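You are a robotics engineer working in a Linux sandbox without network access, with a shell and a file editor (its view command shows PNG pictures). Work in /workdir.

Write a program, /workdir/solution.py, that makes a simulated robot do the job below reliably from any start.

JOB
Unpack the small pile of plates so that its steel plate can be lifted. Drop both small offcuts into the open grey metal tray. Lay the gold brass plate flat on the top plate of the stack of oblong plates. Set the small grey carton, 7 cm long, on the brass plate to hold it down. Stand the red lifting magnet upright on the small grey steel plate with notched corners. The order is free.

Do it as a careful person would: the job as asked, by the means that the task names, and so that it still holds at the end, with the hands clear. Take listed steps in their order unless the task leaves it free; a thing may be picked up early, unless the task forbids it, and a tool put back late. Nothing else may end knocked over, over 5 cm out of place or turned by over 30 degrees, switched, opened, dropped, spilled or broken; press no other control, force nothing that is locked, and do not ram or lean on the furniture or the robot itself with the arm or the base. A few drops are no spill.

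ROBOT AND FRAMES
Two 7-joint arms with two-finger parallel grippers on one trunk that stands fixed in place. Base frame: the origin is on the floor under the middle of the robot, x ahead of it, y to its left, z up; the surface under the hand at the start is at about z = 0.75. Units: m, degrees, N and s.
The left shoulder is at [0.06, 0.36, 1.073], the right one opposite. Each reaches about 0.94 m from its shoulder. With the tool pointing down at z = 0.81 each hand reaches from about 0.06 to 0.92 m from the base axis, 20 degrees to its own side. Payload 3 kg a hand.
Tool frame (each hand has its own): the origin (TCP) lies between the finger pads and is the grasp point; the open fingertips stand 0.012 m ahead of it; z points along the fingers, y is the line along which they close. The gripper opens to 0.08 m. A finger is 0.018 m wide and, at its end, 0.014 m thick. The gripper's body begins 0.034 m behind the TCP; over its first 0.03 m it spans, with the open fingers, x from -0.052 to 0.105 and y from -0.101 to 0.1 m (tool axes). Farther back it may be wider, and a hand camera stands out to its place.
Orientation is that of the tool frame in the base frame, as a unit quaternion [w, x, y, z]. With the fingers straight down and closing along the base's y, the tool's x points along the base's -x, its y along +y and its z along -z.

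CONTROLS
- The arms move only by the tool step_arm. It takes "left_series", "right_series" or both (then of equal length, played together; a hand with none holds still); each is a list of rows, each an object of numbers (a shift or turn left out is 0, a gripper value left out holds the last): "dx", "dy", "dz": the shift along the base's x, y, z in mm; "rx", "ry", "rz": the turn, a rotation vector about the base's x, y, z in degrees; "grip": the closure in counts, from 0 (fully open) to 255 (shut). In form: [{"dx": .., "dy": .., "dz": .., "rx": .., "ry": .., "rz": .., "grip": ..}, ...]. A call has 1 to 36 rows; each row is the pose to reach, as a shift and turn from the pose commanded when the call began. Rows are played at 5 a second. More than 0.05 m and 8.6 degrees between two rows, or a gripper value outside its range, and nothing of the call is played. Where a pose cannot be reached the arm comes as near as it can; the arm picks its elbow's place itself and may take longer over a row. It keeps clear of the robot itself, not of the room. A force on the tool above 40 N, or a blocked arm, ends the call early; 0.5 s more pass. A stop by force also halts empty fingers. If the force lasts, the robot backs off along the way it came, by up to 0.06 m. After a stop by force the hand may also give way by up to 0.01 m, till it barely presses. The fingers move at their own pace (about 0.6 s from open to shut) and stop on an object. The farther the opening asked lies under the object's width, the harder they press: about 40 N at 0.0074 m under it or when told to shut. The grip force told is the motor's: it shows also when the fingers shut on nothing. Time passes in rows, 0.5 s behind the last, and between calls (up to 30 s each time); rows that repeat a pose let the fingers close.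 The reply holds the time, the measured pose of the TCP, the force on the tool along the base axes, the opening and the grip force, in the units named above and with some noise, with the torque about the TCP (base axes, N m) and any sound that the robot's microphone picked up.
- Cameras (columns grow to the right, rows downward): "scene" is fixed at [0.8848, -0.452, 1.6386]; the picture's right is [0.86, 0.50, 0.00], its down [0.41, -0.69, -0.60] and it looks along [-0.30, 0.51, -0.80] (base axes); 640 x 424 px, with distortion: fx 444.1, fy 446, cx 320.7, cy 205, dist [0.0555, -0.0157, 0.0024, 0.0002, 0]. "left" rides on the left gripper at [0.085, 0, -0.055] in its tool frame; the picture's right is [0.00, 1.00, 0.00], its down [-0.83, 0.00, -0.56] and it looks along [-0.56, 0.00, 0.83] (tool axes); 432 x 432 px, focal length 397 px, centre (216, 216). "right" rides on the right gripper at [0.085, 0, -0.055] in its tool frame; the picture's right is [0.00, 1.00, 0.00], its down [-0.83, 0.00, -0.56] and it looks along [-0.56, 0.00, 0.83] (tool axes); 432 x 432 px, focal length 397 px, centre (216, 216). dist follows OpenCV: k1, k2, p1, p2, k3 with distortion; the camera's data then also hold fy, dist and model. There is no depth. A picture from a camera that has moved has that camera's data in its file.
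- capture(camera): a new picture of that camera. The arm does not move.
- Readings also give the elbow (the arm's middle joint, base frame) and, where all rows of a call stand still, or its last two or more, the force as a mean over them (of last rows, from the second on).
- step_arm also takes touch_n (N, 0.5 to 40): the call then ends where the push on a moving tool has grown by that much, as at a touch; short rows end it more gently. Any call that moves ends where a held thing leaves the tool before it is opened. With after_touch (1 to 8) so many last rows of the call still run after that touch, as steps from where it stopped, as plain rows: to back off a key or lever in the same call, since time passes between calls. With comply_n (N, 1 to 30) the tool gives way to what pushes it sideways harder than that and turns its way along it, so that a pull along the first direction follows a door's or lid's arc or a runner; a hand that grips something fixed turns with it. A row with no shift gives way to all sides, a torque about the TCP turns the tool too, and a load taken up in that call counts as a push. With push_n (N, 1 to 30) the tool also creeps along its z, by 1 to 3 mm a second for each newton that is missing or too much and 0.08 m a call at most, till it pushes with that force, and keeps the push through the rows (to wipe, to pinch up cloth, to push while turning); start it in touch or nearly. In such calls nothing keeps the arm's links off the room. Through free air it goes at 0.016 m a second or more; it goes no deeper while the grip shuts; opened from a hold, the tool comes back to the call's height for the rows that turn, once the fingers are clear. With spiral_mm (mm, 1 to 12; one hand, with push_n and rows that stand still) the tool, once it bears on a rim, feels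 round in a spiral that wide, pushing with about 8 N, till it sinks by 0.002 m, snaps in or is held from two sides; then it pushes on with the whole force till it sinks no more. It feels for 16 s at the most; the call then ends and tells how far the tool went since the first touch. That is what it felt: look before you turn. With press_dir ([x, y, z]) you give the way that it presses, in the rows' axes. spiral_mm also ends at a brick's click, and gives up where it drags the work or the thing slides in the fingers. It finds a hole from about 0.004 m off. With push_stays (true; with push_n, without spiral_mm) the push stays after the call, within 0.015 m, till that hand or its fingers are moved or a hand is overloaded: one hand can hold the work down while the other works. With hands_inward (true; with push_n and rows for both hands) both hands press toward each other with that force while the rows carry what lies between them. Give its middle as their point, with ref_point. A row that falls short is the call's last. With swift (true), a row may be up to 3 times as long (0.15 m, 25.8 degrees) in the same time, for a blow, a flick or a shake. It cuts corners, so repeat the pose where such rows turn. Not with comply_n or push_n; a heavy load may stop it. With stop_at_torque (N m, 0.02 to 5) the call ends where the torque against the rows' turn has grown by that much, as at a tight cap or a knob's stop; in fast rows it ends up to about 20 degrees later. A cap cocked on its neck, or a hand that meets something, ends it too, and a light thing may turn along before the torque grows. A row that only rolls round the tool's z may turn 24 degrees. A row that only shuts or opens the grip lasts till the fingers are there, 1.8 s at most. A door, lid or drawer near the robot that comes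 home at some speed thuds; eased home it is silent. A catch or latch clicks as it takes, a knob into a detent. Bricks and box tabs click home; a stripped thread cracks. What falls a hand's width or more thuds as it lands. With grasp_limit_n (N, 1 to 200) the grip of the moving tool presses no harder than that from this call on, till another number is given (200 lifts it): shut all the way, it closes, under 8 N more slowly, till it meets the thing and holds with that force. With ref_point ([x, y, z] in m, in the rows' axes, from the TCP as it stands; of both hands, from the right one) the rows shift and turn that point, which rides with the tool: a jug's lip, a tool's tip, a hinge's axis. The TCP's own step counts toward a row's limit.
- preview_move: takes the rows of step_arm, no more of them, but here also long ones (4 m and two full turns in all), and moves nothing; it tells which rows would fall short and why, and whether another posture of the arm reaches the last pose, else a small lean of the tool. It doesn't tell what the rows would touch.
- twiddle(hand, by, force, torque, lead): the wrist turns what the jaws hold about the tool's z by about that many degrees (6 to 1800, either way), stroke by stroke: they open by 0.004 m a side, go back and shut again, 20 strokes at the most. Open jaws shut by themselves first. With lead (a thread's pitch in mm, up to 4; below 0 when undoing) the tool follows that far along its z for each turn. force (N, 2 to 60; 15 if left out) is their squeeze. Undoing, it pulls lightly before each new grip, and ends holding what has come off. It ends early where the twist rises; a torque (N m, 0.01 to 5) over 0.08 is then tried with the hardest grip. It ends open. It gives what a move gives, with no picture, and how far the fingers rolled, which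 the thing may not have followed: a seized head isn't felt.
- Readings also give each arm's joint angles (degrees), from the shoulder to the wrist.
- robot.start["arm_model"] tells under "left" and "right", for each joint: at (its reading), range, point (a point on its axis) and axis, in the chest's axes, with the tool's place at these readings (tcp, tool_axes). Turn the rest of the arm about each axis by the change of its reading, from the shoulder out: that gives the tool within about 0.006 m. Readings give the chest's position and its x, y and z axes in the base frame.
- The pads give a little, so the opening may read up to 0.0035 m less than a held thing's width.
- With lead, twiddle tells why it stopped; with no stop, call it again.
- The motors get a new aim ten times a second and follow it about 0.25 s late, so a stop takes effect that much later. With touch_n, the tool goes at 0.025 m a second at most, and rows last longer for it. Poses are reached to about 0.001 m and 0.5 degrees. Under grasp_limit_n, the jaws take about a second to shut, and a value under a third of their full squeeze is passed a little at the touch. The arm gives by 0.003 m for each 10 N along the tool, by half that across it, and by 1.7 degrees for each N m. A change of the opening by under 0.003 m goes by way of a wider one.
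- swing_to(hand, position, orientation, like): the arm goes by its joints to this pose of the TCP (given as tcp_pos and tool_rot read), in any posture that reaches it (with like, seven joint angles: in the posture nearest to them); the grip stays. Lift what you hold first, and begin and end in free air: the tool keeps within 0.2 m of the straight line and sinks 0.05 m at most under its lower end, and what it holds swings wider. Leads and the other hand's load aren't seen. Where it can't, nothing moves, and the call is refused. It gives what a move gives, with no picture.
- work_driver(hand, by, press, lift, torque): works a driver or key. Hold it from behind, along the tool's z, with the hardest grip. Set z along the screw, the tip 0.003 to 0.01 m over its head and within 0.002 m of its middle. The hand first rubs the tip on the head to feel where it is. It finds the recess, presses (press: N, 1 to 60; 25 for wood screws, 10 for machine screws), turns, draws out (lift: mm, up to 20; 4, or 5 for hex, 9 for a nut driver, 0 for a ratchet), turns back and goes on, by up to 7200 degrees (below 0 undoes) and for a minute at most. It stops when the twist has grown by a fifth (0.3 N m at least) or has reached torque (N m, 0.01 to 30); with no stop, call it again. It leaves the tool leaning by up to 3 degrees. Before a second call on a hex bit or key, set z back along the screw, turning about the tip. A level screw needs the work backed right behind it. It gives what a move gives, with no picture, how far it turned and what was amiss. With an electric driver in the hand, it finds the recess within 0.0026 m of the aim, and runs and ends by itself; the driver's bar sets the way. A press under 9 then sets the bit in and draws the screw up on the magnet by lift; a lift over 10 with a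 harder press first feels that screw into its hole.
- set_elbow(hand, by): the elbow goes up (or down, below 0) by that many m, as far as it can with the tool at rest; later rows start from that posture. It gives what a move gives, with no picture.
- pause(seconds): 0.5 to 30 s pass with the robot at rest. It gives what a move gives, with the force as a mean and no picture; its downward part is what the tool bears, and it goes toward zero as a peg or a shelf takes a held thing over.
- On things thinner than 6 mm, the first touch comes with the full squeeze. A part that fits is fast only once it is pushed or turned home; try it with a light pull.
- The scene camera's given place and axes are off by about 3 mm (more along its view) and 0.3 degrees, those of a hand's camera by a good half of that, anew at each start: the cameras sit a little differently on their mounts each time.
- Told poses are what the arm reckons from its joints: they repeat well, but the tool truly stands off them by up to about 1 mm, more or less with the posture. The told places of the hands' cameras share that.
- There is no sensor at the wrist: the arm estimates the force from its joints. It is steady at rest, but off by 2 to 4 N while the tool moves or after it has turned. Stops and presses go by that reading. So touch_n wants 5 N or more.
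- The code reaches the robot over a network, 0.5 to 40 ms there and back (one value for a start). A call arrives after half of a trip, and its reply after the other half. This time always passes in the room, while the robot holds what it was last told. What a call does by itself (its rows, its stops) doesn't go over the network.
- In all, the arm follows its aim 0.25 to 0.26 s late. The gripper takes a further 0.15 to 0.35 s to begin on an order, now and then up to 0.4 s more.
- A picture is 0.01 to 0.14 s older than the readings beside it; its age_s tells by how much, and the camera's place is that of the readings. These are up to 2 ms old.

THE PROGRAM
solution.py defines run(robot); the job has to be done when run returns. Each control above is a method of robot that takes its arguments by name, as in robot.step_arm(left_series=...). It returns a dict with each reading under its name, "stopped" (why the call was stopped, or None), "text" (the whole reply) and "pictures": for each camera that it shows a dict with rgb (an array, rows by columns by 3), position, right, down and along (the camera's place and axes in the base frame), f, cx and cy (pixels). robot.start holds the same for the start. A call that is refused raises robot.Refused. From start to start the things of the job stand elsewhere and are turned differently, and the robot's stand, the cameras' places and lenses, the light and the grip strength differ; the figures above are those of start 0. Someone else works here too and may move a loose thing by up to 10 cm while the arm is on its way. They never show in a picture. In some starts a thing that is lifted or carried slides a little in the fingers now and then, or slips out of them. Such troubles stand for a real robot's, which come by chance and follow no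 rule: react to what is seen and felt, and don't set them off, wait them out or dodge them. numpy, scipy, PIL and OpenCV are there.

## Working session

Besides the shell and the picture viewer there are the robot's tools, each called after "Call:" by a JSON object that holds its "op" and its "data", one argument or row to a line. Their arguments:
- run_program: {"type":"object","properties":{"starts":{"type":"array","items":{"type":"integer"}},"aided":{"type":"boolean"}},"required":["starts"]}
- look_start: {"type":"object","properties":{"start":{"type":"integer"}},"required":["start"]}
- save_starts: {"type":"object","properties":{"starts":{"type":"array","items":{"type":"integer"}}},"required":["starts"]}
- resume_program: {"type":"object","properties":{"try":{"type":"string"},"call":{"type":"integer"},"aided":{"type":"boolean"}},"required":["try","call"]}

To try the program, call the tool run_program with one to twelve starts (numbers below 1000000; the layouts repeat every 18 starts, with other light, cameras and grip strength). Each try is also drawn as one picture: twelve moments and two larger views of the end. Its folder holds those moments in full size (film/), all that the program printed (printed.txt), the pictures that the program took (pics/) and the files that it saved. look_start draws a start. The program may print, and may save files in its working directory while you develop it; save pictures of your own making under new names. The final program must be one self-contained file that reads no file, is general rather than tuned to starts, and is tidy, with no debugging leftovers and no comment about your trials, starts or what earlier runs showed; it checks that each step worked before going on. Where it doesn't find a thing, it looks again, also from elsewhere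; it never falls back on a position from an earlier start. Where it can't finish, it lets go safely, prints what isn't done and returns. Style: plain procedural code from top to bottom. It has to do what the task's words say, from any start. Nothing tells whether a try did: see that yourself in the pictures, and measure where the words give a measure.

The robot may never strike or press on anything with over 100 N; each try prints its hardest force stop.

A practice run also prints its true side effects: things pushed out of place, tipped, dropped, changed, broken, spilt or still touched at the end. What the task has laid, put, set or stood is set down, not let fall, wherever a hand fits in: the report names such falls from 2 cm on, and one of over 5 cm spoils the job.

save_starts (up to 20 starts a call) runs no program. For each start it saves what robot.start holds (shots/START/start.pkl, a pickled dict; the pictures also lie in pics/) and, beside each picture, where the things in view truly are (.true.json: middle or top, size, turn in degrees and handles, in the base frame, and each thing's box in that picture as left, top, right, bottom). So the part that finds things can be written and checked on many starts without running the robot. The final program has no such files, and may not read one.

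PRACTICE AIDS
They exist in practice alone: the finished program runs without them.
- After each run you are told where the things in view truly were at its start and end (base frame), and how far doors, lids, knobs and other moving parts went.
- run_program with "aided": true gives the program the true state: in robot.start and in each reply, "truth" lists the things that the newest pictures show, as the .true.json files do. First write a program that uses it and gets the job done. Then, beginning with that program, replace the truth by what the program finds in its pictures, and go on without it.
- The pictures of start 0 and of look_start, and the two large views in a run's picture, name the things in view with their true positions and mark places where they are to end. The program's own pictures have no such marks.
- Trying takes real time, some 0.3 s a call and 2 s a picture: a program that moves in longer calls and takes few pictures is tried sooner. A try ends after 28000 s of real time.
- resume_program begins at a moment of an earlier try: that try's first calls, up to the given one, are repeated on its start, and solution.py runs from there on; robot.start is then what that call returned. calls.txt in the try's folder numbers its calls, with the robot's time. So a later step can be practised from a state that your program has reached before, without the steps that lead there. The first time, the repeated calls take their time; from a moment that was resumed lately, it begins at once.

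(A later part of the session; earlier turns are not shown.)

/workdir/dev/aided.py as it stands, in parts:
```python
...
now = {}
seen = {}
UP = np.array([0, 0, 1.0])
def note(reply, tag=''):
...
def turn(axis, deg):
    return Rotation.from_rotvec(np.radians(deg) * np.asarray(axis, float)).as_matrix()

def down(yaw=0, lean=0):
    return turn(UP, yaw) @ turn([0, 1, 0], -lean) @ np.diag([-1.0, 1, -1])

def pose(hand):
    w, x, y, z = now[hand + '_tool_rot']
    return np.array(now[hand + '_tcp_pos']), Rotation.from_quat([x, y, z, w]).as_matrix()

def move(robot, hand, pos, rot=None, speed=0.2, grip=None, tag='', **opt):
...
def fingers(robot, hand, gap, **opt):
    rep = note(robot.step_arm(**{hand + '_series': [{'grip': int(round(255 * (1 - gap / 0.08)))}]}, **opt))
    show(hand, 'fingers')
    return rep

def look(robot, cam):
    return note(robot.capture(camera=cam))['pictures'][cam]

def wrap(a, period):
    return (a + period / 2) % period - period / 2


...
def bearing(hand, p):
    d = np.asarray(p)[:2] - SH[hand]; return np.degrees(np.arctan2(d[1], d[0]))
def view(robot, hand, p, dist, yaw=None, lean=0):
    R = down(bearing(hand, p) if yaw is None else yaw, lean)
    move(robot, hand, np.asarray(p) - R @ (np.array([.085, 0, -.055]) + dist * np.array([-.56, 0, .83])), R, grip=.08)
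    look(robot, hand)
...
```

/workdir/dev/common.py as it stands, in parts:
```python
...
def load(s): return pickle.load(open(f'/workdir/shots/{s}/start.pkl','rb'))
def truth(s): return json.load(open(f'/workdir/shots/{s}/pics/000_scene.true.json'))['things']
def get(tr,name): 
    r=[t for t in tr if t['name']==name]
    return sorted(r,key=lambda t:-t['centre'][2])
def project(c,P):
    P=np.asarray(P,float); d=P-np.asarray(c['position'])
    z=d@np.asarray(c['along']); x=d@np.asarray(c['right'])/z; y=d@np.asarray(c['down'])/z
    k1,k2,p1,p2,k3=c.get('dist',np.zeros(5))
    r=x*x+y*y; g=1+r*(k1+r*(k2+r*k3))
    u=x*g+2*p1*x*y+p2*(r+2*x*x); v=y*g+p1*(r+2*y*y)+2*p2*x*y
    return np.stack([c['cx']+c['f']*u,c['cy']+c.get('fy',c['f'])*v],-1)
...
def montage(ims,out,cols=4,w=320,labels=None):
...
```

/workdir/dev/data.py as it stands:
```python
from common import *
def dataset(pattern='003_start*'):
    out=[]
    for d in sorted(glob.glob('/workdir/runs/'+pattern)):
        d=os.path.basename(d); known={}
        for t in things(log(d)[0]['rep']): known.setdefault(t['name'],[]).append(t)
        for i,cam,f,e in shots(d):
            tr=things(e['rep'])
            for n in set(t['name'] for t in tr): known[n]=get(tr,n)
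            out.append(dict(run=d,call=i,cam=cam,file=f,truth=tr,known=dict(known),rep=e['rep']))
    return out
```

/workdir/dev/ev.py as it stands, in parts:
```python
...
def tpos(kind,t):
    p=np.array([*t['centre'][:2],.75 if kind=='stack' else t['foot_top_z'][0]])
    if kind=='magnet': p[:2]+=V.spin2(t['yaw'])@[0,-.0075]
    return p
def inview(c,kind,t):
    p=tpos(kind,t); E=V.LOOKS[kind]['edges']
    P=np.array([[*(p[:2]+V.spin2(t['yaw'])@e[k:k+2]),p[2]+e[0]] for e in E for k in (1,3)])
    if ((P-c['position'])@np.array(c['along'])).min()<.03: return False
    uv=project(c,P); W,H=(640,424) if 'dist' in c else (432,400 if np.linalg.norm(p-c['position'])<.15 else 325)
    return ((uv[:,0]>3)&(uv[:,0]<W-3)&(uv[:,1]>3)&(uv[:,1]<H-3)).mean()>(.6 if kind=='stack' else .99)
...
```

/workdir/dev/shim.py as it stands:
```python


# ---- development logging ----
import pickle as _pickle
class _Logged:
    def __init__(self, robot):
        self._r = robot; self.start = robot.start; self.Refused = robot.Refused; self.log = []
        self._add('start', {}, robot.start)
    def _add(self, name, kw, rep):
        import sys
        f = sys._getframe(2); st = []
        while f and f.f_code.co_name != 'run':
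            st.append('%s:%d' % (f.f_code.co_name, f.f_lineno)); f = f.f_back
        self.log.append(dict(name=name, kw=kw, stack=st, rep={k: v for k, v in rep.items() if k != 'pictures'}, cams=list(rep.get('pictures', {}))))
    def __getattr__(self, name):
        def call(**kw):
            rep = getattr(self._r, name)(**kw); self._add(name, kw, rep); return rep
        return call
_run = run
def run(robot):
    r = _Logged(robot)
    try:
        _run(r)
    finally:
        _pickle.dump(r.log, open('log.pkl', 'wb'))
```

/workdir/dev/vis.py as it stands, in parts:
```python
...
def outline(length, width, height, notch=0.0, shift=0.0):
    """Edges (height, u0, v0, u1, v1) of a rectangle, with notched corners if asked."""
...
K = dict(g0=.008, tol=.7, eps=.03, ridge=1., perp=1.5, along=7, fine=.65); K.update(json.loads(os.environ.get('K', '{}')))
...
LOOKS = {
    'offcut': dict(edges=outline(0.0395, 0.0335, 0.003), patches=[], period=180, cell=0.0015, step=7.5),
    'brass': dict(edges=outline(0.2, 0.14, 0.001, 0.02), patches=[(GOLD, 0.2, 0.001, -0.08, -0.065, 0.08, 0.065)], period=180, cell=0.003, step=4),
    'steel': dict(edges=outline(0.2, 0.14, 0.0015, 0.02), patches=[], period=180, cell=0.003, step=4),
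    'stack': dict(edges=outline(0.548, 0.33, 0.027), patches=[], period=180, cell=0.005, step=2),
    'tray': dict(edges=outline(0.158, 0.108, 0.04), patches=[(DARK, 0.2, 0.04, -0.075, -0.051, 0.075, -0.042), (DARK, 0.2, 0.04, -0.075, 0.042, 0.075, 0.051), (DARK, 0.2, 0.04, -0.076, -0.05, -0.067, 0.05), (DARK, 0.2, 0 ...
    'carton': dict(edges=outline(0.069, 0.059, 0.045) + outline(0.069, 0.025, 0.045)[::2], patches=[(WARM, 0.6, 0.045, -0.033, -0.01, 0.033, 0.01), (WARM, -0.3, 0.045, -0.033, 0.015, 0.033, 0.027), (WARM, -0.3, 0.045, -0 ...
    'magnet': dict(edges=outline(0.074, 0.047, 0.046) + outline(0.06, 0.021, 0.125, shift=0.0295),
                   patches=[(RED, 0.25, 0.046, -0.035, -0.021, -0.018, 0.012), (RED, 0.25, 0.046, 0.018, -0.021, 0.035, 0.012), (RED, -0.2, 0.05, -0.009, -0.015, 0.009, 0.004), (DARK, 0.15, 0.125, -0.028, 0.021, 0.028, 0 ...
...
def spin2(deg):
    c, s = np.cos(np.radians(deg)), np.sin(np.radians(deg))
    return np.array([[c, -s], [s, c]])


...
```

View /workdir/start0/pics/000_scene.png

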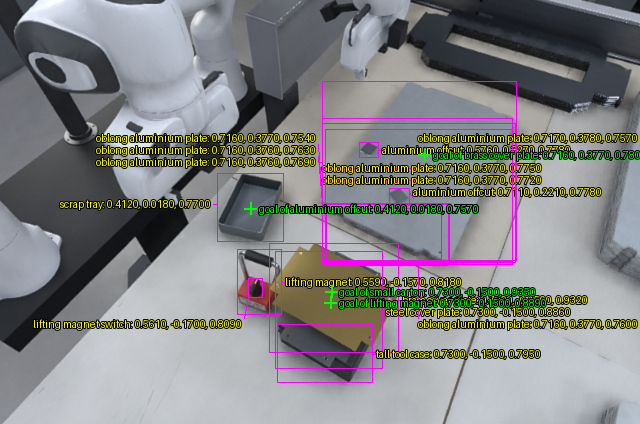

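```bash
cd /workdir/dev; nproc; python3 -c "
from common import *
for s in range(18):
    t=truth(s); g=lambda n:get(t,n)
    f=lambda o:'(%.3f %.3f %4.0f)'%(o['centre'][0],o['centre'][1],o['yaw'])
    d=load(s)
    print(s,'brass',f(g('brass cover plate')[0]),'stack',f(g('oblong aluminium plate')[0]),'tray',*[f(o) for o in g('scrap tray')],'mag',*[f(o) for o in g('lifting magnet')],'off',*[f(o) for o in g('aluminium offcut')], np.round(d['left_tcp_pos'],2), np.round(d['right_tcp_pos'],2))
"
```

```text
2
0 brass (0.730 -0.150    0) stack (0.716 0.377  -90) tray (0.412 0.018  105) mag (0.559 -0.157    9) off (0.576 0.327  -98) (0.711 0.221  150) [0.6  0.22 1.14] [ 0.5  -0.18  1.14]
1 brass (0.730 -0.100    0) stack (0.716 0.427  -90) tray (0.370 0.164  171) mag (0.555 -0.323  119) off (0.576 0.196 -127) (0.781 0.418   74) [0.47 0.26 1.12] [ 0.59 -0.23  1.2 ]
2 brass (0.730 -0.200    0) stack (0.715 0.327  -90) tray (0.440 -0.096 -156) mag (0.467 -0.510  -25) off (0.711 0.129  -53) (0.814 0.273   46) [0.6  0.13 1.21] [ 0.6  -0.32  1.21]
3 brass (0.730 -0.200    0) stack (0.715 0.327  -90) tray (0.393 -0.060  173) mag (0.351 -0.201   47) off (0.673 0.224   52) (0.786 0.266   33) [0.61 0.26 1.14] [ 0.47 -0.27  1.15]
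4 brass (0.730 -0.150    0) stack (0.716 0.377  -90) tray (0.540 -0.043 -169) mag (0.472 -0.336   60) off (0.747 0.133 -178) (0.575 0.316 -128) [0.5  0.2  1.15] [ 0.56 -0.2   1.18]
5 brass (0.730 -0.100    0) stack (0.715 0.427  -90) tray (0.455 -0.077  171) mag (0.498 -0.393 -168) off (0.670 0.224 -176) (0.574 0.337 -113) [0.62 0.28 1.11] [ 0.59 -0.27  1.2 ]
6 brass (0.780 -0.200    0) stack (0.766 0.327  -90) tray (0.538 -0.127   83) mag (0.456 -0.272 -175) off (0.801 0.236  104) (0.850 0.196  -80) [0.66 0.2  1.19] [ 0.63 -0.29  1.2 ]
7 brass (0.730 -0.100    0) stack (0.716 0.427  -90) tray (0.378 0.215  159) mag (0.398 -0.181  145) off (0.792 0.261   16) (0.689 0.280   72) [0.47 0.31 1.14] [ 0.55 -0.11  1.18]
8 brass (0.780 -0.200    0) stack (0.766 0.327  -90) tray (0.469 0.001  -85) mag (0.611 -0.380 -133) off (0.618 0.113  107) (0.809 0.182 -113) [0.54 0.21 1.15] [ 0.5  -0.23  1.16]
9 brass (0.780 -0.150    0) stack (0.766 0.377  -90) tray (0.483 -0.088  -93) mag (0.549 -0.337 -178) off (0.742 0.167   46) (0.816 0.401  -64) [0.49 0.19 1.12] [ 0.61 -0.31  1.17]
10 brass (0.780 -0.200    0) stack (0.765 0.327  -90) tray (0.590 -0.198   92) mag (0.439 -0.249    5) off (0.718 0.168    0) (0.842 0.314    7) [0.58 0.26 1.11] [ 0.5  -0.28  1.13]
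11 brass (0.730 -0.100    0) stack (0.716 0.427  -90) tray (0.420 0.014   58) mag (0.346 -0.161  -14) off (0.675 0.214   75) (0.618 0.264  123) [0.47 0.23 1.14] [ 0.52 -0.18  1.21]
12 brass (0.730 -0.150    0) stack (0.716 0.377  -90) tray (0.384 -0.061  158) mag (0.381 -0.403   28) off (0.674 0.181  -13) (0.744 0.449 -179) [0.66 0.21 1.15] [ 0.5  -0.17  1.15]
13 brass (0.780 -0.150    0) stack (0.766 0.377  -90) tray (0.418 0.014  -14) mag (0.427 -0.404 -165) off (0.683 0.323  122) (0.767 0.422 -120) [0.56 0.3  1.17] [ 0.54 -0.16  1.21]
14 brass (0.730 -0.150    0) stack (0.716 0.377  -90) tray (0.422 -0.081   57) mag (0.361 -0.231  180) off (0.800 0.297  152) (0.578 0.262   23) [0.65 0.24 1.16] [ 0.49 -0.21  1.12]
15 brass (0.730 -0.200    0) stack (0.716 0.327  -90) tray (0.387 -0.175   69) mag (0.552 -0.263  134) off (0.728 0.219  -97) (0.601 0.286  -69) [0.63 0.23 1.14] [ 0.63 -0.28  1.13]
16 brass (0.730 -0.150    0) stack (0.716 0.377  -90) tray (0.394 0.077  175) mag (0.357 -0.192   59) off (0.646 0.291  -79) (0.678 0.188  111) [0.47 0.26 1.14] [ 0.61 -0.25  1.2 ]
17 brass (0.780 -0.200    0) stack (0.766 0.327  -90) tray (0.468 0.149   94) mag (0.499 -0.373  -53) off (0.854 0.246   33) (0.779 0.379  162) [0.52 0.19 1.22] [ 0.6  -0.31  1.19]
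```

```bash
cd /workdir/dev; time Q=1 N=5 python3 ev.py magnet steel stack; Q=1 K='{"eps":0.3}' python3 ev.py magnet steel stack
```

```text
magnet scene 22 score [0.   0.46 0.77] false [0.51 0.59 0.87] mm [ 8.48 16.73 17.89] deg [  6.5  16.5 176. ] t 0.24
magnet far 56 score [0.68 0.87 0.94] false [0.51 0.58 0.63] mm [2.24 5.42 7.41] deg [ 4.5  6.5 27. ] t 0.28
steel scene 12 score [0.28 0.33 0.49] false [0.2  0.23 0.25] mm [ 8.02 13.97 17.45] deg [0.4  1.12 1.2 ] t 0.14
steel far 25 score [0.4  0.46 0.62] false [0.2  0.27 0.28] mm [1.75 3.18 3.35] deg [0.4 0.4 1.2] t 0.16
stack scene 12 score [0.38 0.42 0.48] false [0.37 0.42 0.43] mm [ 8.68 12.19 15.29] deg [0.4 0.8 0.8] t 0.28
magnet scene 22 score [0.   0.77 1.06] false [0.81 0.89 1.18] mm [ 8.95 16.73 17.13] deg [  3.5  19.  167.5] t 0.25
magnet far 56 score [1.   1.19 1.25] false [0.82 0.89 0.95] mm [1.91 3.7  6.66] deg [2.75 4.75 6.5 ] t 0.32
steel scene 12 score [0.59 0.66 0.78] false [0.55 0.58 0.6 ] mm [ 7.78 14.15 17.45] deg [0.4 0.4 1.2] t 0.14
steel far 25 score [0.75 0.78 0.89] false [0.54 0.58 0.6 ] mm [1.43 3.35 3.47] deg [0.4 0.4 0.4] t 0.17
stack scene 12 score [0.66 0.7  0.76] false [0.69 0.75 0.79] mm [ 9.51 14.98 17.46] deg [0.   0.76 0.8 ] t 0.24
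real	0m19.180s
user	0m34.912s
sys	0m0.591s
```

View /workdir/dev/o.png

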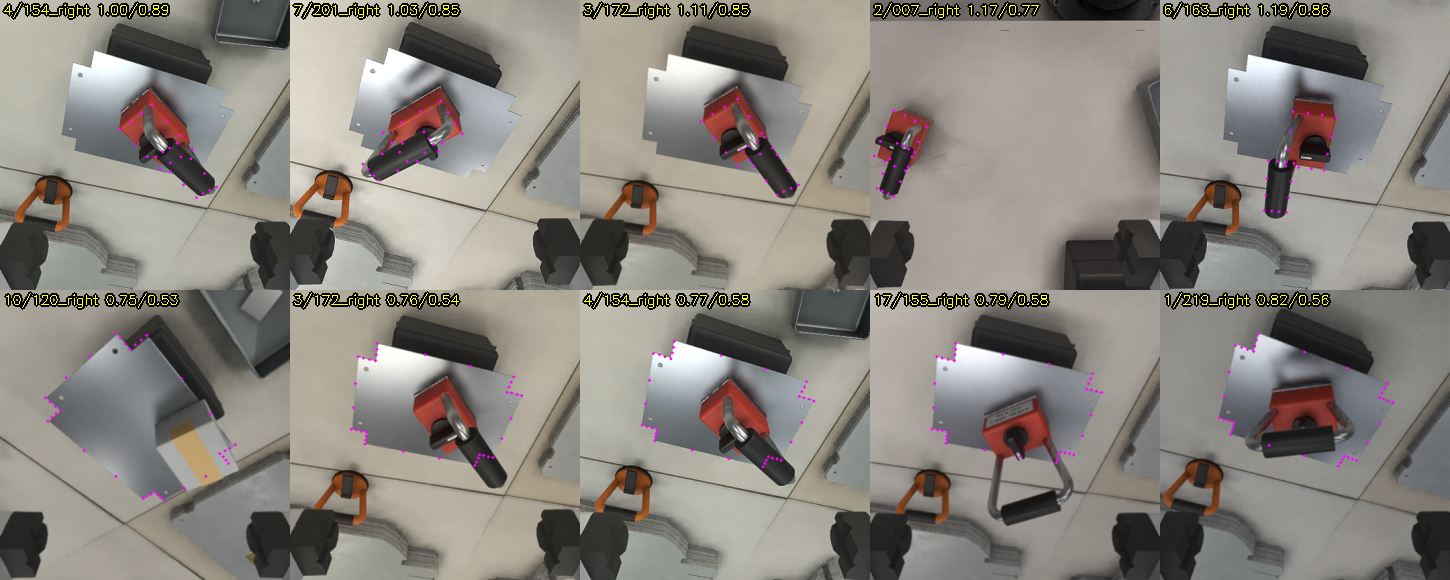

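```bash
cd /workdir/dev; cat > t7.py <<'E'
from ev import *
D=dataset(); H=[.012,.04,.046,.05,.125]; acc={h:[] for h in H}
for d in D:
    if d['cam']=='scene': continue
    c=json.load(open(d['file'].replace('png','json')))
    for t in get(d['truth'],'lifting magnet'):
        if t['tilt']>1 or abs(t['foot_top_z'][0]-.75)>.002 or not inview(c,'magnet',t): continue
        c=pic(d['file']); p=tpos('magnet',t)
        for h in H:
            g=np.stack(np.meshgrid(np.arange(-140,141),np.arange(-140,141)),-1)*.0005
            P=np.dstack([p[:2]+g@V.spin2(t['yaw']).T,np.full(g.shape[:2],p[2]+h)])
            uv=project(c,P).astype(np.float32)-.5
            acc[h].append(cv2.remap(c['rgb'],uv[...,0],uv[...,1],cv2.INTER_LINEAR))
ims=[]
for h in H:
    m=np.median(acc[h],0).astype(np.uint8).copy()
    for e in V.LOOKS['magnet']['edges']:
        if (e[0]>.1)==(h>.1):
            for t in np.linspace(0,1,6): cv2.circle(m,tuple(int(x) for x in 140+(np.array(e[1:3])*t+np.array(e[3:5])*(1-t))/.0005),1,(0,255,0),-1)
    ims.append(m)
print(len(acc[h])); montage(ims,'o.png',5,281,H)
E
python3 t7.py
```

```text
36
```

View /workdir/dev/o.png

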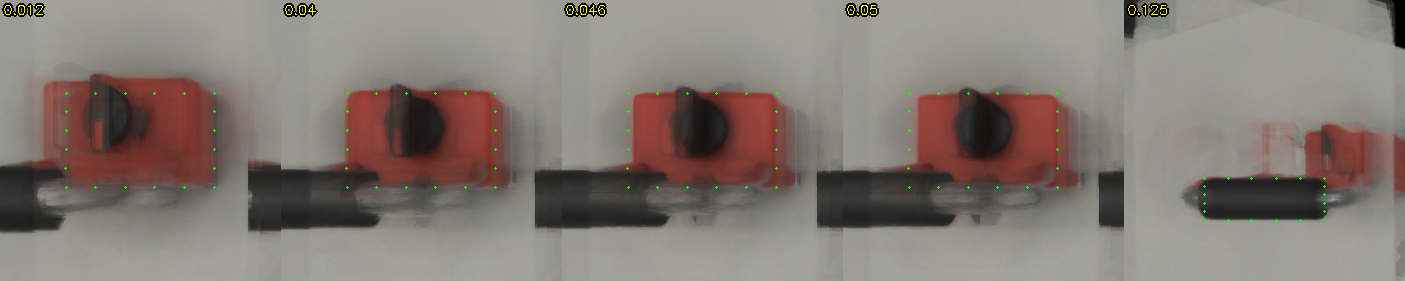

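```bash
cd /workdir/dev; python3 - <<'E'
s=open('vis.py').read()
s=s.replace("edges=outline(0.074, 0.047, 0.046) + outline(0.06, 0.021, 0.125, shift=0.0295),","edges=[e for e in outline(0.072, 0.047, 0.044) if e[2] < 0] + outline(0.063, 0.0205, 0.125, shift=0.0295)[::K.get('m',1)],")
open('vis.py','w').write(s)
E
Q=1 python3 ev.py magnet;  Q=1 K='{"m":2}' python3 ev.py magnet; Q=1 K='{"m":2,"eps":0.1}' python3 ev.py magnet offcut; Q=1 K='{"m":2,"tol":0.4}' python3 ev.py magnet offcut;
```

```text
magnet scene 22 score [0.   0.04 0.77] false [0.53 0.73 1.  ] mm [ 8.8  14.25 17.49] deg [ 5.5  9.  92.5] t 0.32
magnet far 55 score [0.67 0.92 1.01] false [0.52 0.6  0.65] mm [ 2.55  4.88 11.35] deg [ 3.5  6.  18. ] t 0.4
magnet scene 22 score [0.   0.   0.85] false [0.57 0.69 1.1 ] mm [ 8.46 15.18 18.42] deg [2.75 5.   6.  ] t 0.31
magnet far 55 score [0.69 1.1  1.22] false [0.59 0.63 0.76] mm [1.55 3.25 5.98] deg [0.5 1.5 3. ] t 0.38
magnet scene 22 score [0.   0.   0.93] false [0.65 0.76 1.18] mm [ 8.46 15.14 18.42] deg [2.25 4.8  6.  ] t 0.32
magnet far 55 score [0.78 1.17 1.29] false [0.66 0.71 0.84] mm [1.55 3.21 5.98] deg [0.5 1.5 3. ] t 0.4
offcut scene 26 score [0.   0.34 0.48] false [0.26 0.33 0.41] mm [ 8.8  12.72 16.21] deg [1.5 2.  2.5] t 0.11
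offcut far 29 score [0.   0.67 0.85] false [0.33 0.4  0.44] mm [2.14 3.74 4.17] deg [0.5  1.15 2.5 ] t 0.12
offcut near 53 score [0.48 0.6  0.73] false [0.33 0.38 0.44] mm [1.98 3.19 8.42] deg [1. 2. 3.] t 0.13
magnet scene 22 score [0.   0.   0.83] false [0.54 0.64 1.08] mm [ 8.46 15.09 18.38] deg [1.5  4.65 5.5 ] t 0.32
magnet far 55 score [0.62 1.07 1.18] false [0.55 0.6  0.72] mm [1.78 3.61 5.98] deg [0.5 1.8 4.5] t 0.38
offcut scene 26 score [0.   0.25 0.39] false [0.16 0.23 0.28] mm [ 8.92 12.98 16.21] deg [1.  2.  3.5] t 0.1
offcut far 29 score [0.   0.56 0.77] false [0.23 0.28 0.33] mm [2.13 3.82 8.95] deg [0.5 1.  1.5] t 0.11
offcut near 53 score [0.32 0.44 0.62] false [0.23 0.28 0.34] mm [1.77 3.07 8.42] deg [1.  1.5 3. ] t 0.13
```

```bash
cd /workdir; python3 - <<'E'
s=open('dev/aided.py').read()
s=s[:s.index('def run(robot)')]
s+='''
def quat(R):
    x,y,z,w=Rotation.from_matrix(R).as_quat(); return [float(w),float(x),float(y),float(z)]
def J(h): return np.round(now[h+'_joint angles']).astype(int).tolist()
def mag(robot,tag):
    look(robot,'right'); m=seen['lifting magnet'][0]
    print(tag,np.round(m['centre'],3),'tilt',m['tilt'],'yaw',m['yaw'],'foot',m['foot_top_z'][0],'h',np.round((np.array(m['handles'][0])-pose('right')[0])@pose('right')[1],4),'F',now['right_ft_force'],'gap',now['right_finger_gap'],now['right_finger_force'],now['stopped'])
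def run(robot):
    note(robot.start)
    view(robot, 'right', [.48, -.36, .75], .42, 0, -20)
    if abs(now['left_tcp_pos'][0]-.47)<.02:
      for p,yaw in (([.58,.34,.95],45),([.58,.34,.95],-45),([.40,.2,1.1],-90),([.42,-.1,1.0],-20),([.8,.45,.95],45)):
        b=bearing('left',p)
        try:
            t=now['clock']; note(robot.swing_to(hand='left',position=p,orientation=quat(down(yaw)),like=[-b/2,10,-b/2,110,0,60,yaw-b]))
            print('swing',p,yaw,J('left'),now['left_tcp_pos'],round(now['clock']-t,1),now['stopped'])
        except robot.Refused as e: print(e)
        move(robot,'left',np.array(p)+[0,0,.05]); move(robot,'left',np.array(p)+[0,0,-.05]); print('   then',J('left'))
      move(robot,'left',[.6,.3,1.15],down(0))
    for k in range(3):
        m = seen['lifting magnet'][0]; h = np.array(m['handles'][0]); ya = bearing('right', h) + wrap(m['yaw'] - bearing('right', h), 180); Rm = down(ya)
        if m['tilt']>10: break
        v=turn(UP,m['yaw'])[:,1]
        move(robot, 'right', h + [0, 0, .15], Rm, grip=.06)
        move(robot, 'right', h + [0, 0, .03], Rm)
        move(robot, 'right', h - [0, 0, .0155], Rm, touch_n=8)
        fingers(robot, 'right', 0)
        toe=h-.054*v-.125*UP
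        def arc(a): return toe+turn(np.cross(v,UP),a)@(h-toe)-.0185*UP
        move(robot,'right',arc(8)+.001*UP,speed=.05); move(robot,'right',arc(16.5)+.002*UP,speed=.05); mag(robot,'arc')
        p=arc(16.5)
        move(robot,'right',p+.17*UP,speed=.1); mag(robot,'up')
        move(robot,'right',p+.17*UP+[.1,-.05,0],speed=.1); move(robot,'right',p+.17*UP,speed=.1)
        move(robot,'right',p+.015*UP,speed=.1); mag(robot,'low')
        move(robot,'right',p-.002*UP,speed=.02); mag(robot,'toe')
        move(robot,'right',arc(8)-.002*UP,speed=.04); move(robot,'right',arc(0)-.002*UP,speed=.04); mag(robot,'down')
        fingers(robot, 'right', .06)
        move(robot, 'right', h + [0, 0, .1], Rm); mag(robot,'END')
'''
open('solution.py','w').write(s+open('dev/shim.py').read())
E
```

```text
(no output)
```

Call:
{"op": "run_program", "data": {
  "starts": [1,9,17],
  "aided": true
}}

```text
start 1: the program ran to its end; ended at 96 s after 81 calls; force stops 0; side effects: none; picture: runs/006_start1/film.png
truly, at the start (base frame, m): aluminium offcut middle [0.576, 0.196, 0.778], turned -127.0 degrees; scrap tray middle [0.37, 0.164, 0.77], turned 171.0 degrees; aluminium offcut middle [0.781, 0.418, 0.778], turned 74.0 degrees; brass cover plate middle [0.73, -0.1, 0.932], turned 0.0 degrees; oblong aluminium plate middle [0.716, 0.427, 0.775], turned -90.0 degrees; lifting magnet middle [0.555, -0.323, 0.818], turned 119.0 degrees; steel cover plate middle [0.73, -0.1, 0.886], turned -90.0 degrees; square carton middle [0.73, -0.1, 0.862], turned -90.0 degrees; lifting magnet switch middle [0.566, -0.317, 0.809], turned to 0.0 degrees (shut 0.0, open 90.0); tall tool case middle [0.73, -0.1, 0.795], turned -90.0 degrees
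truly, at the end (base frame, m): aluminium offcut middle [0.576, 0.196, 0.778], turned -127.0 degrees; scrap tray middle [0.37, 0.164, 0.77], turned 171.0 degrees; aluminium offcut middle [0.781, 0.418, 0.778], turned 74.0 degrees; brass cover plate middle [0.73, -0.1, 0.932], turned 0.0 degrees; oblong aluminium plate middle [0.716, 0.427, 0.775], turned -90.0 degrees; lifting magnet middle [0.555, -0.325, 0.818], turned 119.0 degrees; steel cover plate middle [0.73, -0.1, 0.886], turned -90.0 degrees; lifting magnet switch middle [0.567, -0.319, 0.809], turned to 0.0 degrees (shut 0.0, open 90.0); square carton middle [0.73, -0.1, 0.862], turned -90.0 degrees; tall tool case middle [0.73, -0.1, 0.795], turned -90.0 degrees; oblong aluminium plate middle [0.716, 0.427, 0.772], turned -90.0 degrees; oblong aluminium plate middle [0.716, 0.426, 0.769], turned -90.0 degrees; oblong aluminium plate middle [0.716, 0.427, 0.766], turned -90.0 degrees; oblong aluminium plate middle [0.716, 0.426, 0.763], turned -90.0 degrees; oblong aluminium plate middle [0.716, 0.427, 0.76], turned -90.0 degrees; oblong aluminium plate middle [0.717, 0.428, 0.757], turned -90.0 degrees
truly, parts that move: lifting magnet switch turns from 0 (shut) to 90 (open) degrees: 0 at the start, 0 to 0 on the way, 0 at the end
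 0.2001, 1.1] 2.0 None
   then [24, -29, 1, 151, 0, 58, -65]
swing [0.42, -0.1, 1.0] -20 [28, 11, 25, 116, -6, 54, 36] [0.4199, -0.0997, 0.9994] 3.1 None
   then [29, 16, 24, 118, -9, 47, 38]
swing [0.8, 0.45, 0.95] 45 [-5, 43, -3, 73, 2, 65, 37] [0.7995, 0.4515, 0.9501] 2.0 None
   then [-5, 46, -3, 74, 3, 60, 37]
arc [ 0.573 -0.313  0.824] tilt 17 yaw 119.0 foot 0.75 h [-0.0003 -0.0001 -0.0164] F [-3.2, -0.9, -1.5] gap 0.0 29.2 None
up [ 0.574 -0.314  0.989] tilt 16 yaw 119.0 foot 0.915 h [-0.0003  0.     -0.0159] F [0.0, -0.6, -10.1] gap 0.0 28.8 None
low [ 0.574 -0.314  0.836] tilt 17 yaw 119.0 foot 0.762 h [-0.0001  0.0006 -0.0167] F [-1.0, 0.7, -8.5] gap 0.0 28.5 None
toe [ 0.573 -0.314  0.824] tilt 16 yaw 119.0 foot 0.75 h [ 0.      0.0003 -0.0167] F [-1.5, -0.4, -0.7] gap 0.0 29.0 None
down [ 0.556 -0.323  0.818] tilt 0 yaw 119.0 foot 0.75 h [-0.0002  0.0005 -0.0214] F [-0.2, 0.4, 0.3] gap 0.0 28.8 None
END [ 0.556 -0.323  0.818] tilt 0 yaw 119.0 foot 0.75 h [-0.0011  0.0014  0.1   ] F [-0.6, 0.4, -1.1] gap 0.0595 0.0 None
arc [ 0.574 -0.314  0.824] tilt 17 yaw 119.0 foot 0.75 h [ 0.     -0.0001 -0.0161] F [-0.2, -1.2, -0.4] gap 0.0 29.4 None
up [ 0.574 -0.313  0.989] tilt 16 yaw 119.0 foot 0.915 h [ 0.0004  0.0005 -0.0161] F [1.8, -0.2, -10.4] gap 0.0 29.5 None
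low [ 0.574 -0.313  0.837] tilt 17 yaw 119.0 foot 0.763 h [ 0.0002  0.0009 -0.0161] F [1.1, -0.3, -7.6] gap 0.0 29.5 None
toe [ 0.573 -0.314  0.824] tilt 17 yaw 119.0 foot 0.75 h [ 0.0004 -0.0001 -0.0175] F [-0.5, -0.3, 0.8] gap 0.0 29.5 None
down [ 0.556 -0.324  0.818] tilt 0 yaw 119.0 foot 0.75 h [-0.0001 -0.0001 -0.0208] F [-0.3, 0.0, 0.5] gap 0.0 29.7 None
END [ 0.555 -0.324  0.818] tilt 0 yaw 119.0 foot 0.75 h [-0.0003 -0.001   0.0998] F [0.4, 0.1, 0.0] gap 0.0595 0.0 None
arc [ 0.573 -0.315  0.824] tilt 17 yaw 119.0 foot 0.75 h [ 0.0005 -0.0001 -0.0163] F [0.0, -0.4, -0.8] gap 0.0 30.4 None
up [ 0.573 -0.315  0.989] tilt 16 yaw 118.0 foot 0.915 h [ 0.0002  0.     -0.0162] F [1.0, 1.1, -10.7] gap 0.0 29.8 None
low [ 0.573 -0.315  0.837] tilt 17 yaw 119.0 foot 0.763 h [-0.0004  0.0007 -0.016 ] F [1.3, 0.8, -8.6] gap 0.0 30.7 None
toe [ 0.573 -0.316  0.824] tilt 16 yaw 119.0 foot 0.75 h [-0.0002 -0.0009 -0.0176] F [1.1, -0.7, -0.8] gap 0.0 30.4 None
down [ 0.555 -0.325  0.818] tilt 0 yaw 119.0 foot 0.75 h [-0.0009 -0.0004 -0.021 ] F [-0.5, 0.0, -2.7] gap 0.0 30.3 None
END [ 0.555 -0.325  0.818] tilt 0 yaw 119.0 foot 0.75 h [-0.0003 -0.0009  0.0992] F [1.0, 0.5, -1.0] gap 0.0602 0.0 None

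start 9: the program ran to its end; ended at 93 s after 81 calls; force stops 0; side effects: none; picture: runs/006_start9/film.png
truly, at the start (base frame, m): aluminium offcut middle [0.742, 0.167, 0.778], turned 46.0 degrees; scrap tray middle [0.483, -0.088, 0.77], turned -93.0 degrees; aluminium offcut middle [0.816, 0.401, 0.778], turned -64.0 degrees; brass cover plate middle [0.78, -0.15, 0.932], turned 0.0 degrees; oblong aluminium plate middle [0.766, 0.377, 0.775], turned -90.0 degrees; lifting magnet middle [0.549, -0.337, 0.818], turned -178.0 degrees; steel cover plate middle [0.78, -0.15, 0.886], turned -90.0 degrees; lifting magnet switch middle [0.549, -0.324, 0.809], turned to 0.0 degrees (shut 0.0, open 90.0); square carton middle [0.78, -0.15, 0.862], turned -90.0 degrees; tall tool case middle [0.78, -0.15, 0.795], turned -90.0 degrees
truly, at the end (base frame, m): aluminium offcut middle [0.742, 0.167, 0.778], turned 46.0 degrees; scrap tray middle [0.483, -0.088, 0.77], turned -93.0 degrees; aluminium offcut middle [0.816, 0.401, 0.778], turned -64.0 degrees; brass cover plate middle [0.78, -0.15, 0.932], turned 0.0 degrees; oblong aluminium plate middle [0.766, 0.377, 0.775], turned -90.0 degrees; lifting magnet middle [0.55, -0.334, 0.818], turned 180.0 degrees; steel cover plate middle [0.78, -0.15, 0.886], turned -90.0 degrees; lifting magnet switch middle [0.55, -0.321, 0.809], turned to 0.0 degrees (shut 0.0, open 90.0); square carton middle [0.78, -0.15, 0.862], turned -90.0 degrees; tall tool case middle [0.78, -0.15, 0.795], turned -90.0 degrees; oblong aluminium plate middle [0.766, 0.377, 0.772], turned -90.0 degrees; oblong aluminium plate middle [0.766, 0.376, 0.769], turned -90.0 degrees; oblong aluminium plate middle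 [0.766, 0.377, 0.766], turned -90.0 degrees; oblong aluminium plate middle [0.766, 0.376, 0.763], turned -90.0 degrees; oblong aluminium plate middle [0.766, 0.377, 0.76], turned -90.0 degrees; oblong aluminium plate middle [0.767, 0.377, 0.757], turned -90.0 degrees
truly, parts that move: lifting magnet switch turns from 0 (shut) to 90 (open) degrees: 0 at the start, 0 to 0 on the way, 0 at the end
1.9 None
   then [24, -29, 1, 151, 1, 58, -65]
swing [0.42, -0.1, 1.0] -20 [28, 12, 25, 116, -6, 54, 36] [0.4204, -0.1008, 0.9997] 3.1 None
   then [29, 16, 24, 118, -9, 48, 38]
swing [0.8, 0.45, 0.95] 45 [-5, 43, -3, 73, 2, 65, 37] [0.7999, 0.4495, 0.9499] 2.8 None
   then [-5, 46, -3, 74, 3, 60, 37]
arc [ 0.549 -0.317  0.824] tilt 17 yaw -178.0 foot 0.75 h [-0.0006  0.0001 -0.0163] F [1.0, -0.8, -2.0] gap 0.0 32.3 None
up [ 0.55  -0.317  0.989] tilt 17 yaw -178.0 foot 0.915 h [-0.0009 -0.0001 -0.0161] F [1.3, 0.5, -8.8] gap 0.0 31.0 None
low [ 0.55  -0.316  0.837] tilt 16 yaw -179.0 foot 0.763 h [-0.0013  0.0003 -0.0161] F [0.6, 1.2, -8.3] gap 0.0 31.1 None
toe [ 0.55  -0.316  0.824] tilt 16 yaw -179.0 foot 0.75 h [-0.0013 -0.0004 -0.0168] F [1.0, -0.6, 0.4] gap 0.0 31.3 None
down [ 0.55  -0.336  0.818] tilt 0 yaw -179.0 foot 0.75 h [-0.0013 -0.0001 -0.0217] F [-0.9, 2.7, 0.5] gap 0.0 31.2 None
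END [ 0.55  -0.335  0.818] tilt 0 yaw -179.0 foot 0.75 h [-0.0012  0.0016  0.1002] F [0.5, 0.1, 0.0] gap 0.06 0.0 None
arc [ 0.55  -0.315  0.824] tilt 16 yaw -179.0 foot 0.75 h [-0.     -0.0006 -0.0163] F [-1.1, -2.1, -2.9] gap 0.0 32.2 None
up [ 0.551 -0.315  0.989] tilt 17 yaw -179.0 foot 0.915 h [-0.0008  0.0002 -0.0159] F [-1.6, -1.5, -10.6] gap 0.0 31.9 None
low [ 0.551 -0.315  0.837] tilt 16 yaw -180.0 foot 0.763 h [-0.0006 -0.0002 -0.0159] F [-1.1, -1.0, -9.5] gap 0.0 32.0 None
toe [ 0.551 -0.315  0.824] tilt 16 yaw -180.0 foot 0.75 h [-0.0007 -0.0011 -0.0174] F [-1.5, -1.3, -1.2] gap 0.0 32.3 None
down [ 0.551 -0.335  0.818] tilt 0 yaw -180.0 foot 0.75 h [-0.0001 -0.0007 -0.0217] F [-1.1, -3.3, -0.3] gap 0.0 33.0 None
END [ 0.551 -0.335  0.818] tilt 0 yaw -180.0 foot 0.75 h [3.000e-04 1.000e-04 1.006e-01] F [-0.5, -0.5, -1.9] gap 0.0598 0.1 None
arc [ 0.551 -0.315  0.824] tilt 16 yaw -180.0 foot 0.75 h [ 0.0004 -0.0009 -0.0168] F [-0.6, -1.4, -1.2] gap 0.0 32.4 None
up [ 0.55  -0.315  0.989] tilt 16 yaw 180.0 foot 0.915 h [ 0.0011  0.0004 -0.0156] F [1.7, 0.3, -9.4] gap 0.0 32.7 None
low [ 0.551 -0.314  0.838] tilt 16 yaw 179.0 foot 0.764 h [ 0.0005  0.0002 -0.0157] F [1.5, -0.2, -8.8] gap 0.0 32.0 None
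toe [ 0.55  -0.315  0.824] tilt 15 yaw 180.0 foot 0.75 h [ 0.0006 -0.0011 -0.018 ] F [1.7, -1.7, -0.3] gap 0.0 32.3 None
down [ 0.55  -0.334  0.818] tilt 0 yaw 180.0 foot 0.75 h [ 0.0014  0.0004 -0.0213] F [1.5, -0.8, -0.9] gap 0.0 32.7 None
END [ 0.55  -0.334  0.818] tilt 0 yaw 180.0 foot 0.75 h [0.0005 0.0011 0.0997] F [0.5, -0.3, -0.5] gap 0.06 0.0 None

start 17: the program ran to its end; ended at 71 s after 65 calls; force stops 0; side effects: none; picture: runs/006_start17/film.png
truly, at the start (base frame, m): aluminium offcut middle [0.854, 0.246, 0.778], turned 33.0 degrees; scrap tray middle [0.468, 0.149, 0.77], turned 94.0 degrees; aluminium offcut middle [0.779, 0.379, 0.778], turned 162.0 degrees; brass cover plate middle [0.78, -0.2, 0.932], turned 0.0 degrees; oblong aluminium plate middle [0.766, 0.327, 0.775], turned -90.0 degrees; small carton middle [0.78, -0.2, 0.909], turned -90.0 degrees; lifting magnet middle [0.499, -0.373, 0.818], turned -53.0 degrees; steel cover plate middle [0.78, -0.2, 0.886], turned -90.0 degrees; square carton middle [0.78, -0.2, 0.862], turned -90.0 degrees; lifting magnet switch middle [0.488, -0.381, 0.809], turned to 0.0 degrees (shut 0.0, open 90.0); tall tool case middle [0.78, -0.2, 0.795], turned -90.0 degrees
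truly, at the end (base frame, m): aluminium offcut middle [0.854, 0.246, 0.778], turned 33.0 degrees; scrap tray middle [0.468, 0.149, 0.77], turned 94.0 degrees; aluminium offcut middle [0.779, 0.379, 0.778], turned 162.0 degrees; brass cover plate middle [0.78, -0.2, 0.932], turned 0.0 degrees; oblong aluminium plate middle [0.766, 0.327, 0.775], turned -90.0 degrees; small carton middle [0.78, -0.2, 0.909], turned -90.0 degrees; lifting magnet middle [0.494, -0.374, 0.818], turned -53.0 degrees; steel cover plate middle [0.78, -0.2, 0.886], turned -90.0 degrees; lifting magnet switch middle [0.484, -0.382, 0.809], turned to 0.0 degrees (shut 0.0, open 90.0); tall tool case middle [0.78, -0.2, 0.795], turned -90.0 degrees
truly, parts that move: lifting magnet switch turns from 0 (shut) to 90 (open) degrees: 0 at the start, 0 to 0 on the way, 0 at the end
arc [ 0.482 -0.385  0.824] tilt 17 yaw -53.0 foot 0.75 h [ 0.0012  0.0005 -0.016 ] F [0.9, 1.1, -1.8] gap 0.0 28.1 None
up [ 0.481 -0.385  0.989] tilt 16 yaw -53.0 foot 0.915 h [ 0.0015  0.0003 -0.0163] F [0.5, -1.7, -10.7] gap 0.0 27.4 None
low [ 0.482 -0.384  0.837] tilt 16 yaw -53.0 foot 0.763 h [ 0.0012 -0.     -0.0159] F [-0.8, -1.1, -7.9] gap 0.0 27.5 None
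toe [ 0.481 -0.385  0.824] tilt 16 yaw -53.0 foot 0.75 h [ 0.0009  0.0005 -0.0169] F [0.5, -1.0, 0.1] gap 0.0 27.6 None
down [ 0.497 -0.373  0.818] tilt 0 yaw -53.0 foot 0.75 h [ 0.0009  0.0002 -0.0219] F [-2.1, -2.5, 0.1] gap 0.0 28.0 None
END [ 0.497 -0.374  0.818] tilt 0 yaw -53.0 foot 0.75 h [-0.     -0.0018  0.0992] F [0.6, -2.1, 0.1] gap 0.0604 0.1 None
arc [ 0.481 -0.386  0.824] tilt 17 yaw -53.0 foot 0.75 h [ 0.0006  0.0005 -0.0164] F [1.4, 1.2, -0.4] gap 0.0 25.2 None
up [ 0.479 -0.386  0.989] tilt 16 yaw -53.0 foot 0.915 h [ 0.0013 -0.0002 -0.016 ] F [1.7, -0.3, -8.2] gap 0.0 25.7 None
low [ 0.479 -0.388  0.838] tilt 15 yaw -53.0 foot 0.764 h [ 0.0006  0.0008 -0.0166] F [1.3, -0.3, -6.3] gap 0.0 25.8 None
toe [ 0.48  -0.385  0.824] tilt 15 yaw -53.0 foot 0.75 h [ 0.0015  0.0011 -0.0183] F [0.5, 0.6, 0.3] gap 0.0 25.3 None
down [ 0.495 -0.374  0.818] tilt 0 yaw -53.0 foot 0.75 h [ 0.0021 -0.0004 -0.0213] F [-0.5, -3.0, 0.7] gap 0.0 25.6 None
END [ 0.494 -0.374  0.818] tilt 0 yaw -53.0 foot 0.75 h [ 0.0007 -0.0014  0.1007] F [1.7, -0.1, -1.4] gap 0.0597 0.1 None
arc [ 0.479 -0.386  0.824] tilt 16 yaw -53.0 foot 0.75 h [ 0.0004  0.0006 -0.0172] F [1.9, 2.4, 0.2] gap 0.0 24.7 None
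up [ 0.478 -0.387  0.99 ] tilt 16 yaw -53.0 foot 0.915 h [-0.0002 -0.0005 -0.0166] F [-0.2, -0.9, -9.3] gap 0.0 25.4 None
low [ 0.478 -0.387  0.838] tilt 16 yaw -53.0 foot 0.764 h [ 0.0003 -0.     -0.0167] F [1.1, 0.3, -5.8] gap 0.0 24.8 None
toe [ 0.479 -0.386  0.824] tilt 16 yaw -53.0 foot 0.75 h [-0.0001  0.0007 -0.0171] F [1.6, 0.5, 2.4] gap 0.0 25.0 None
down [ 0.494 -0.374  0.818] tilt 0 yaw -53.0 foot 0.75 h [-0.0005  0.0006 -0.0215] F [0.7, 0.4, 3.3] gap 0.0 25.0 None
END [ 0.494 -0.374  0.818] tilt 0 yaw -53.0 foot 0.75 h [ 0.0003 -0.0005  0.1005] F [-2.0, 0.2, 0.8] gap 0.0604 0.0 None
```

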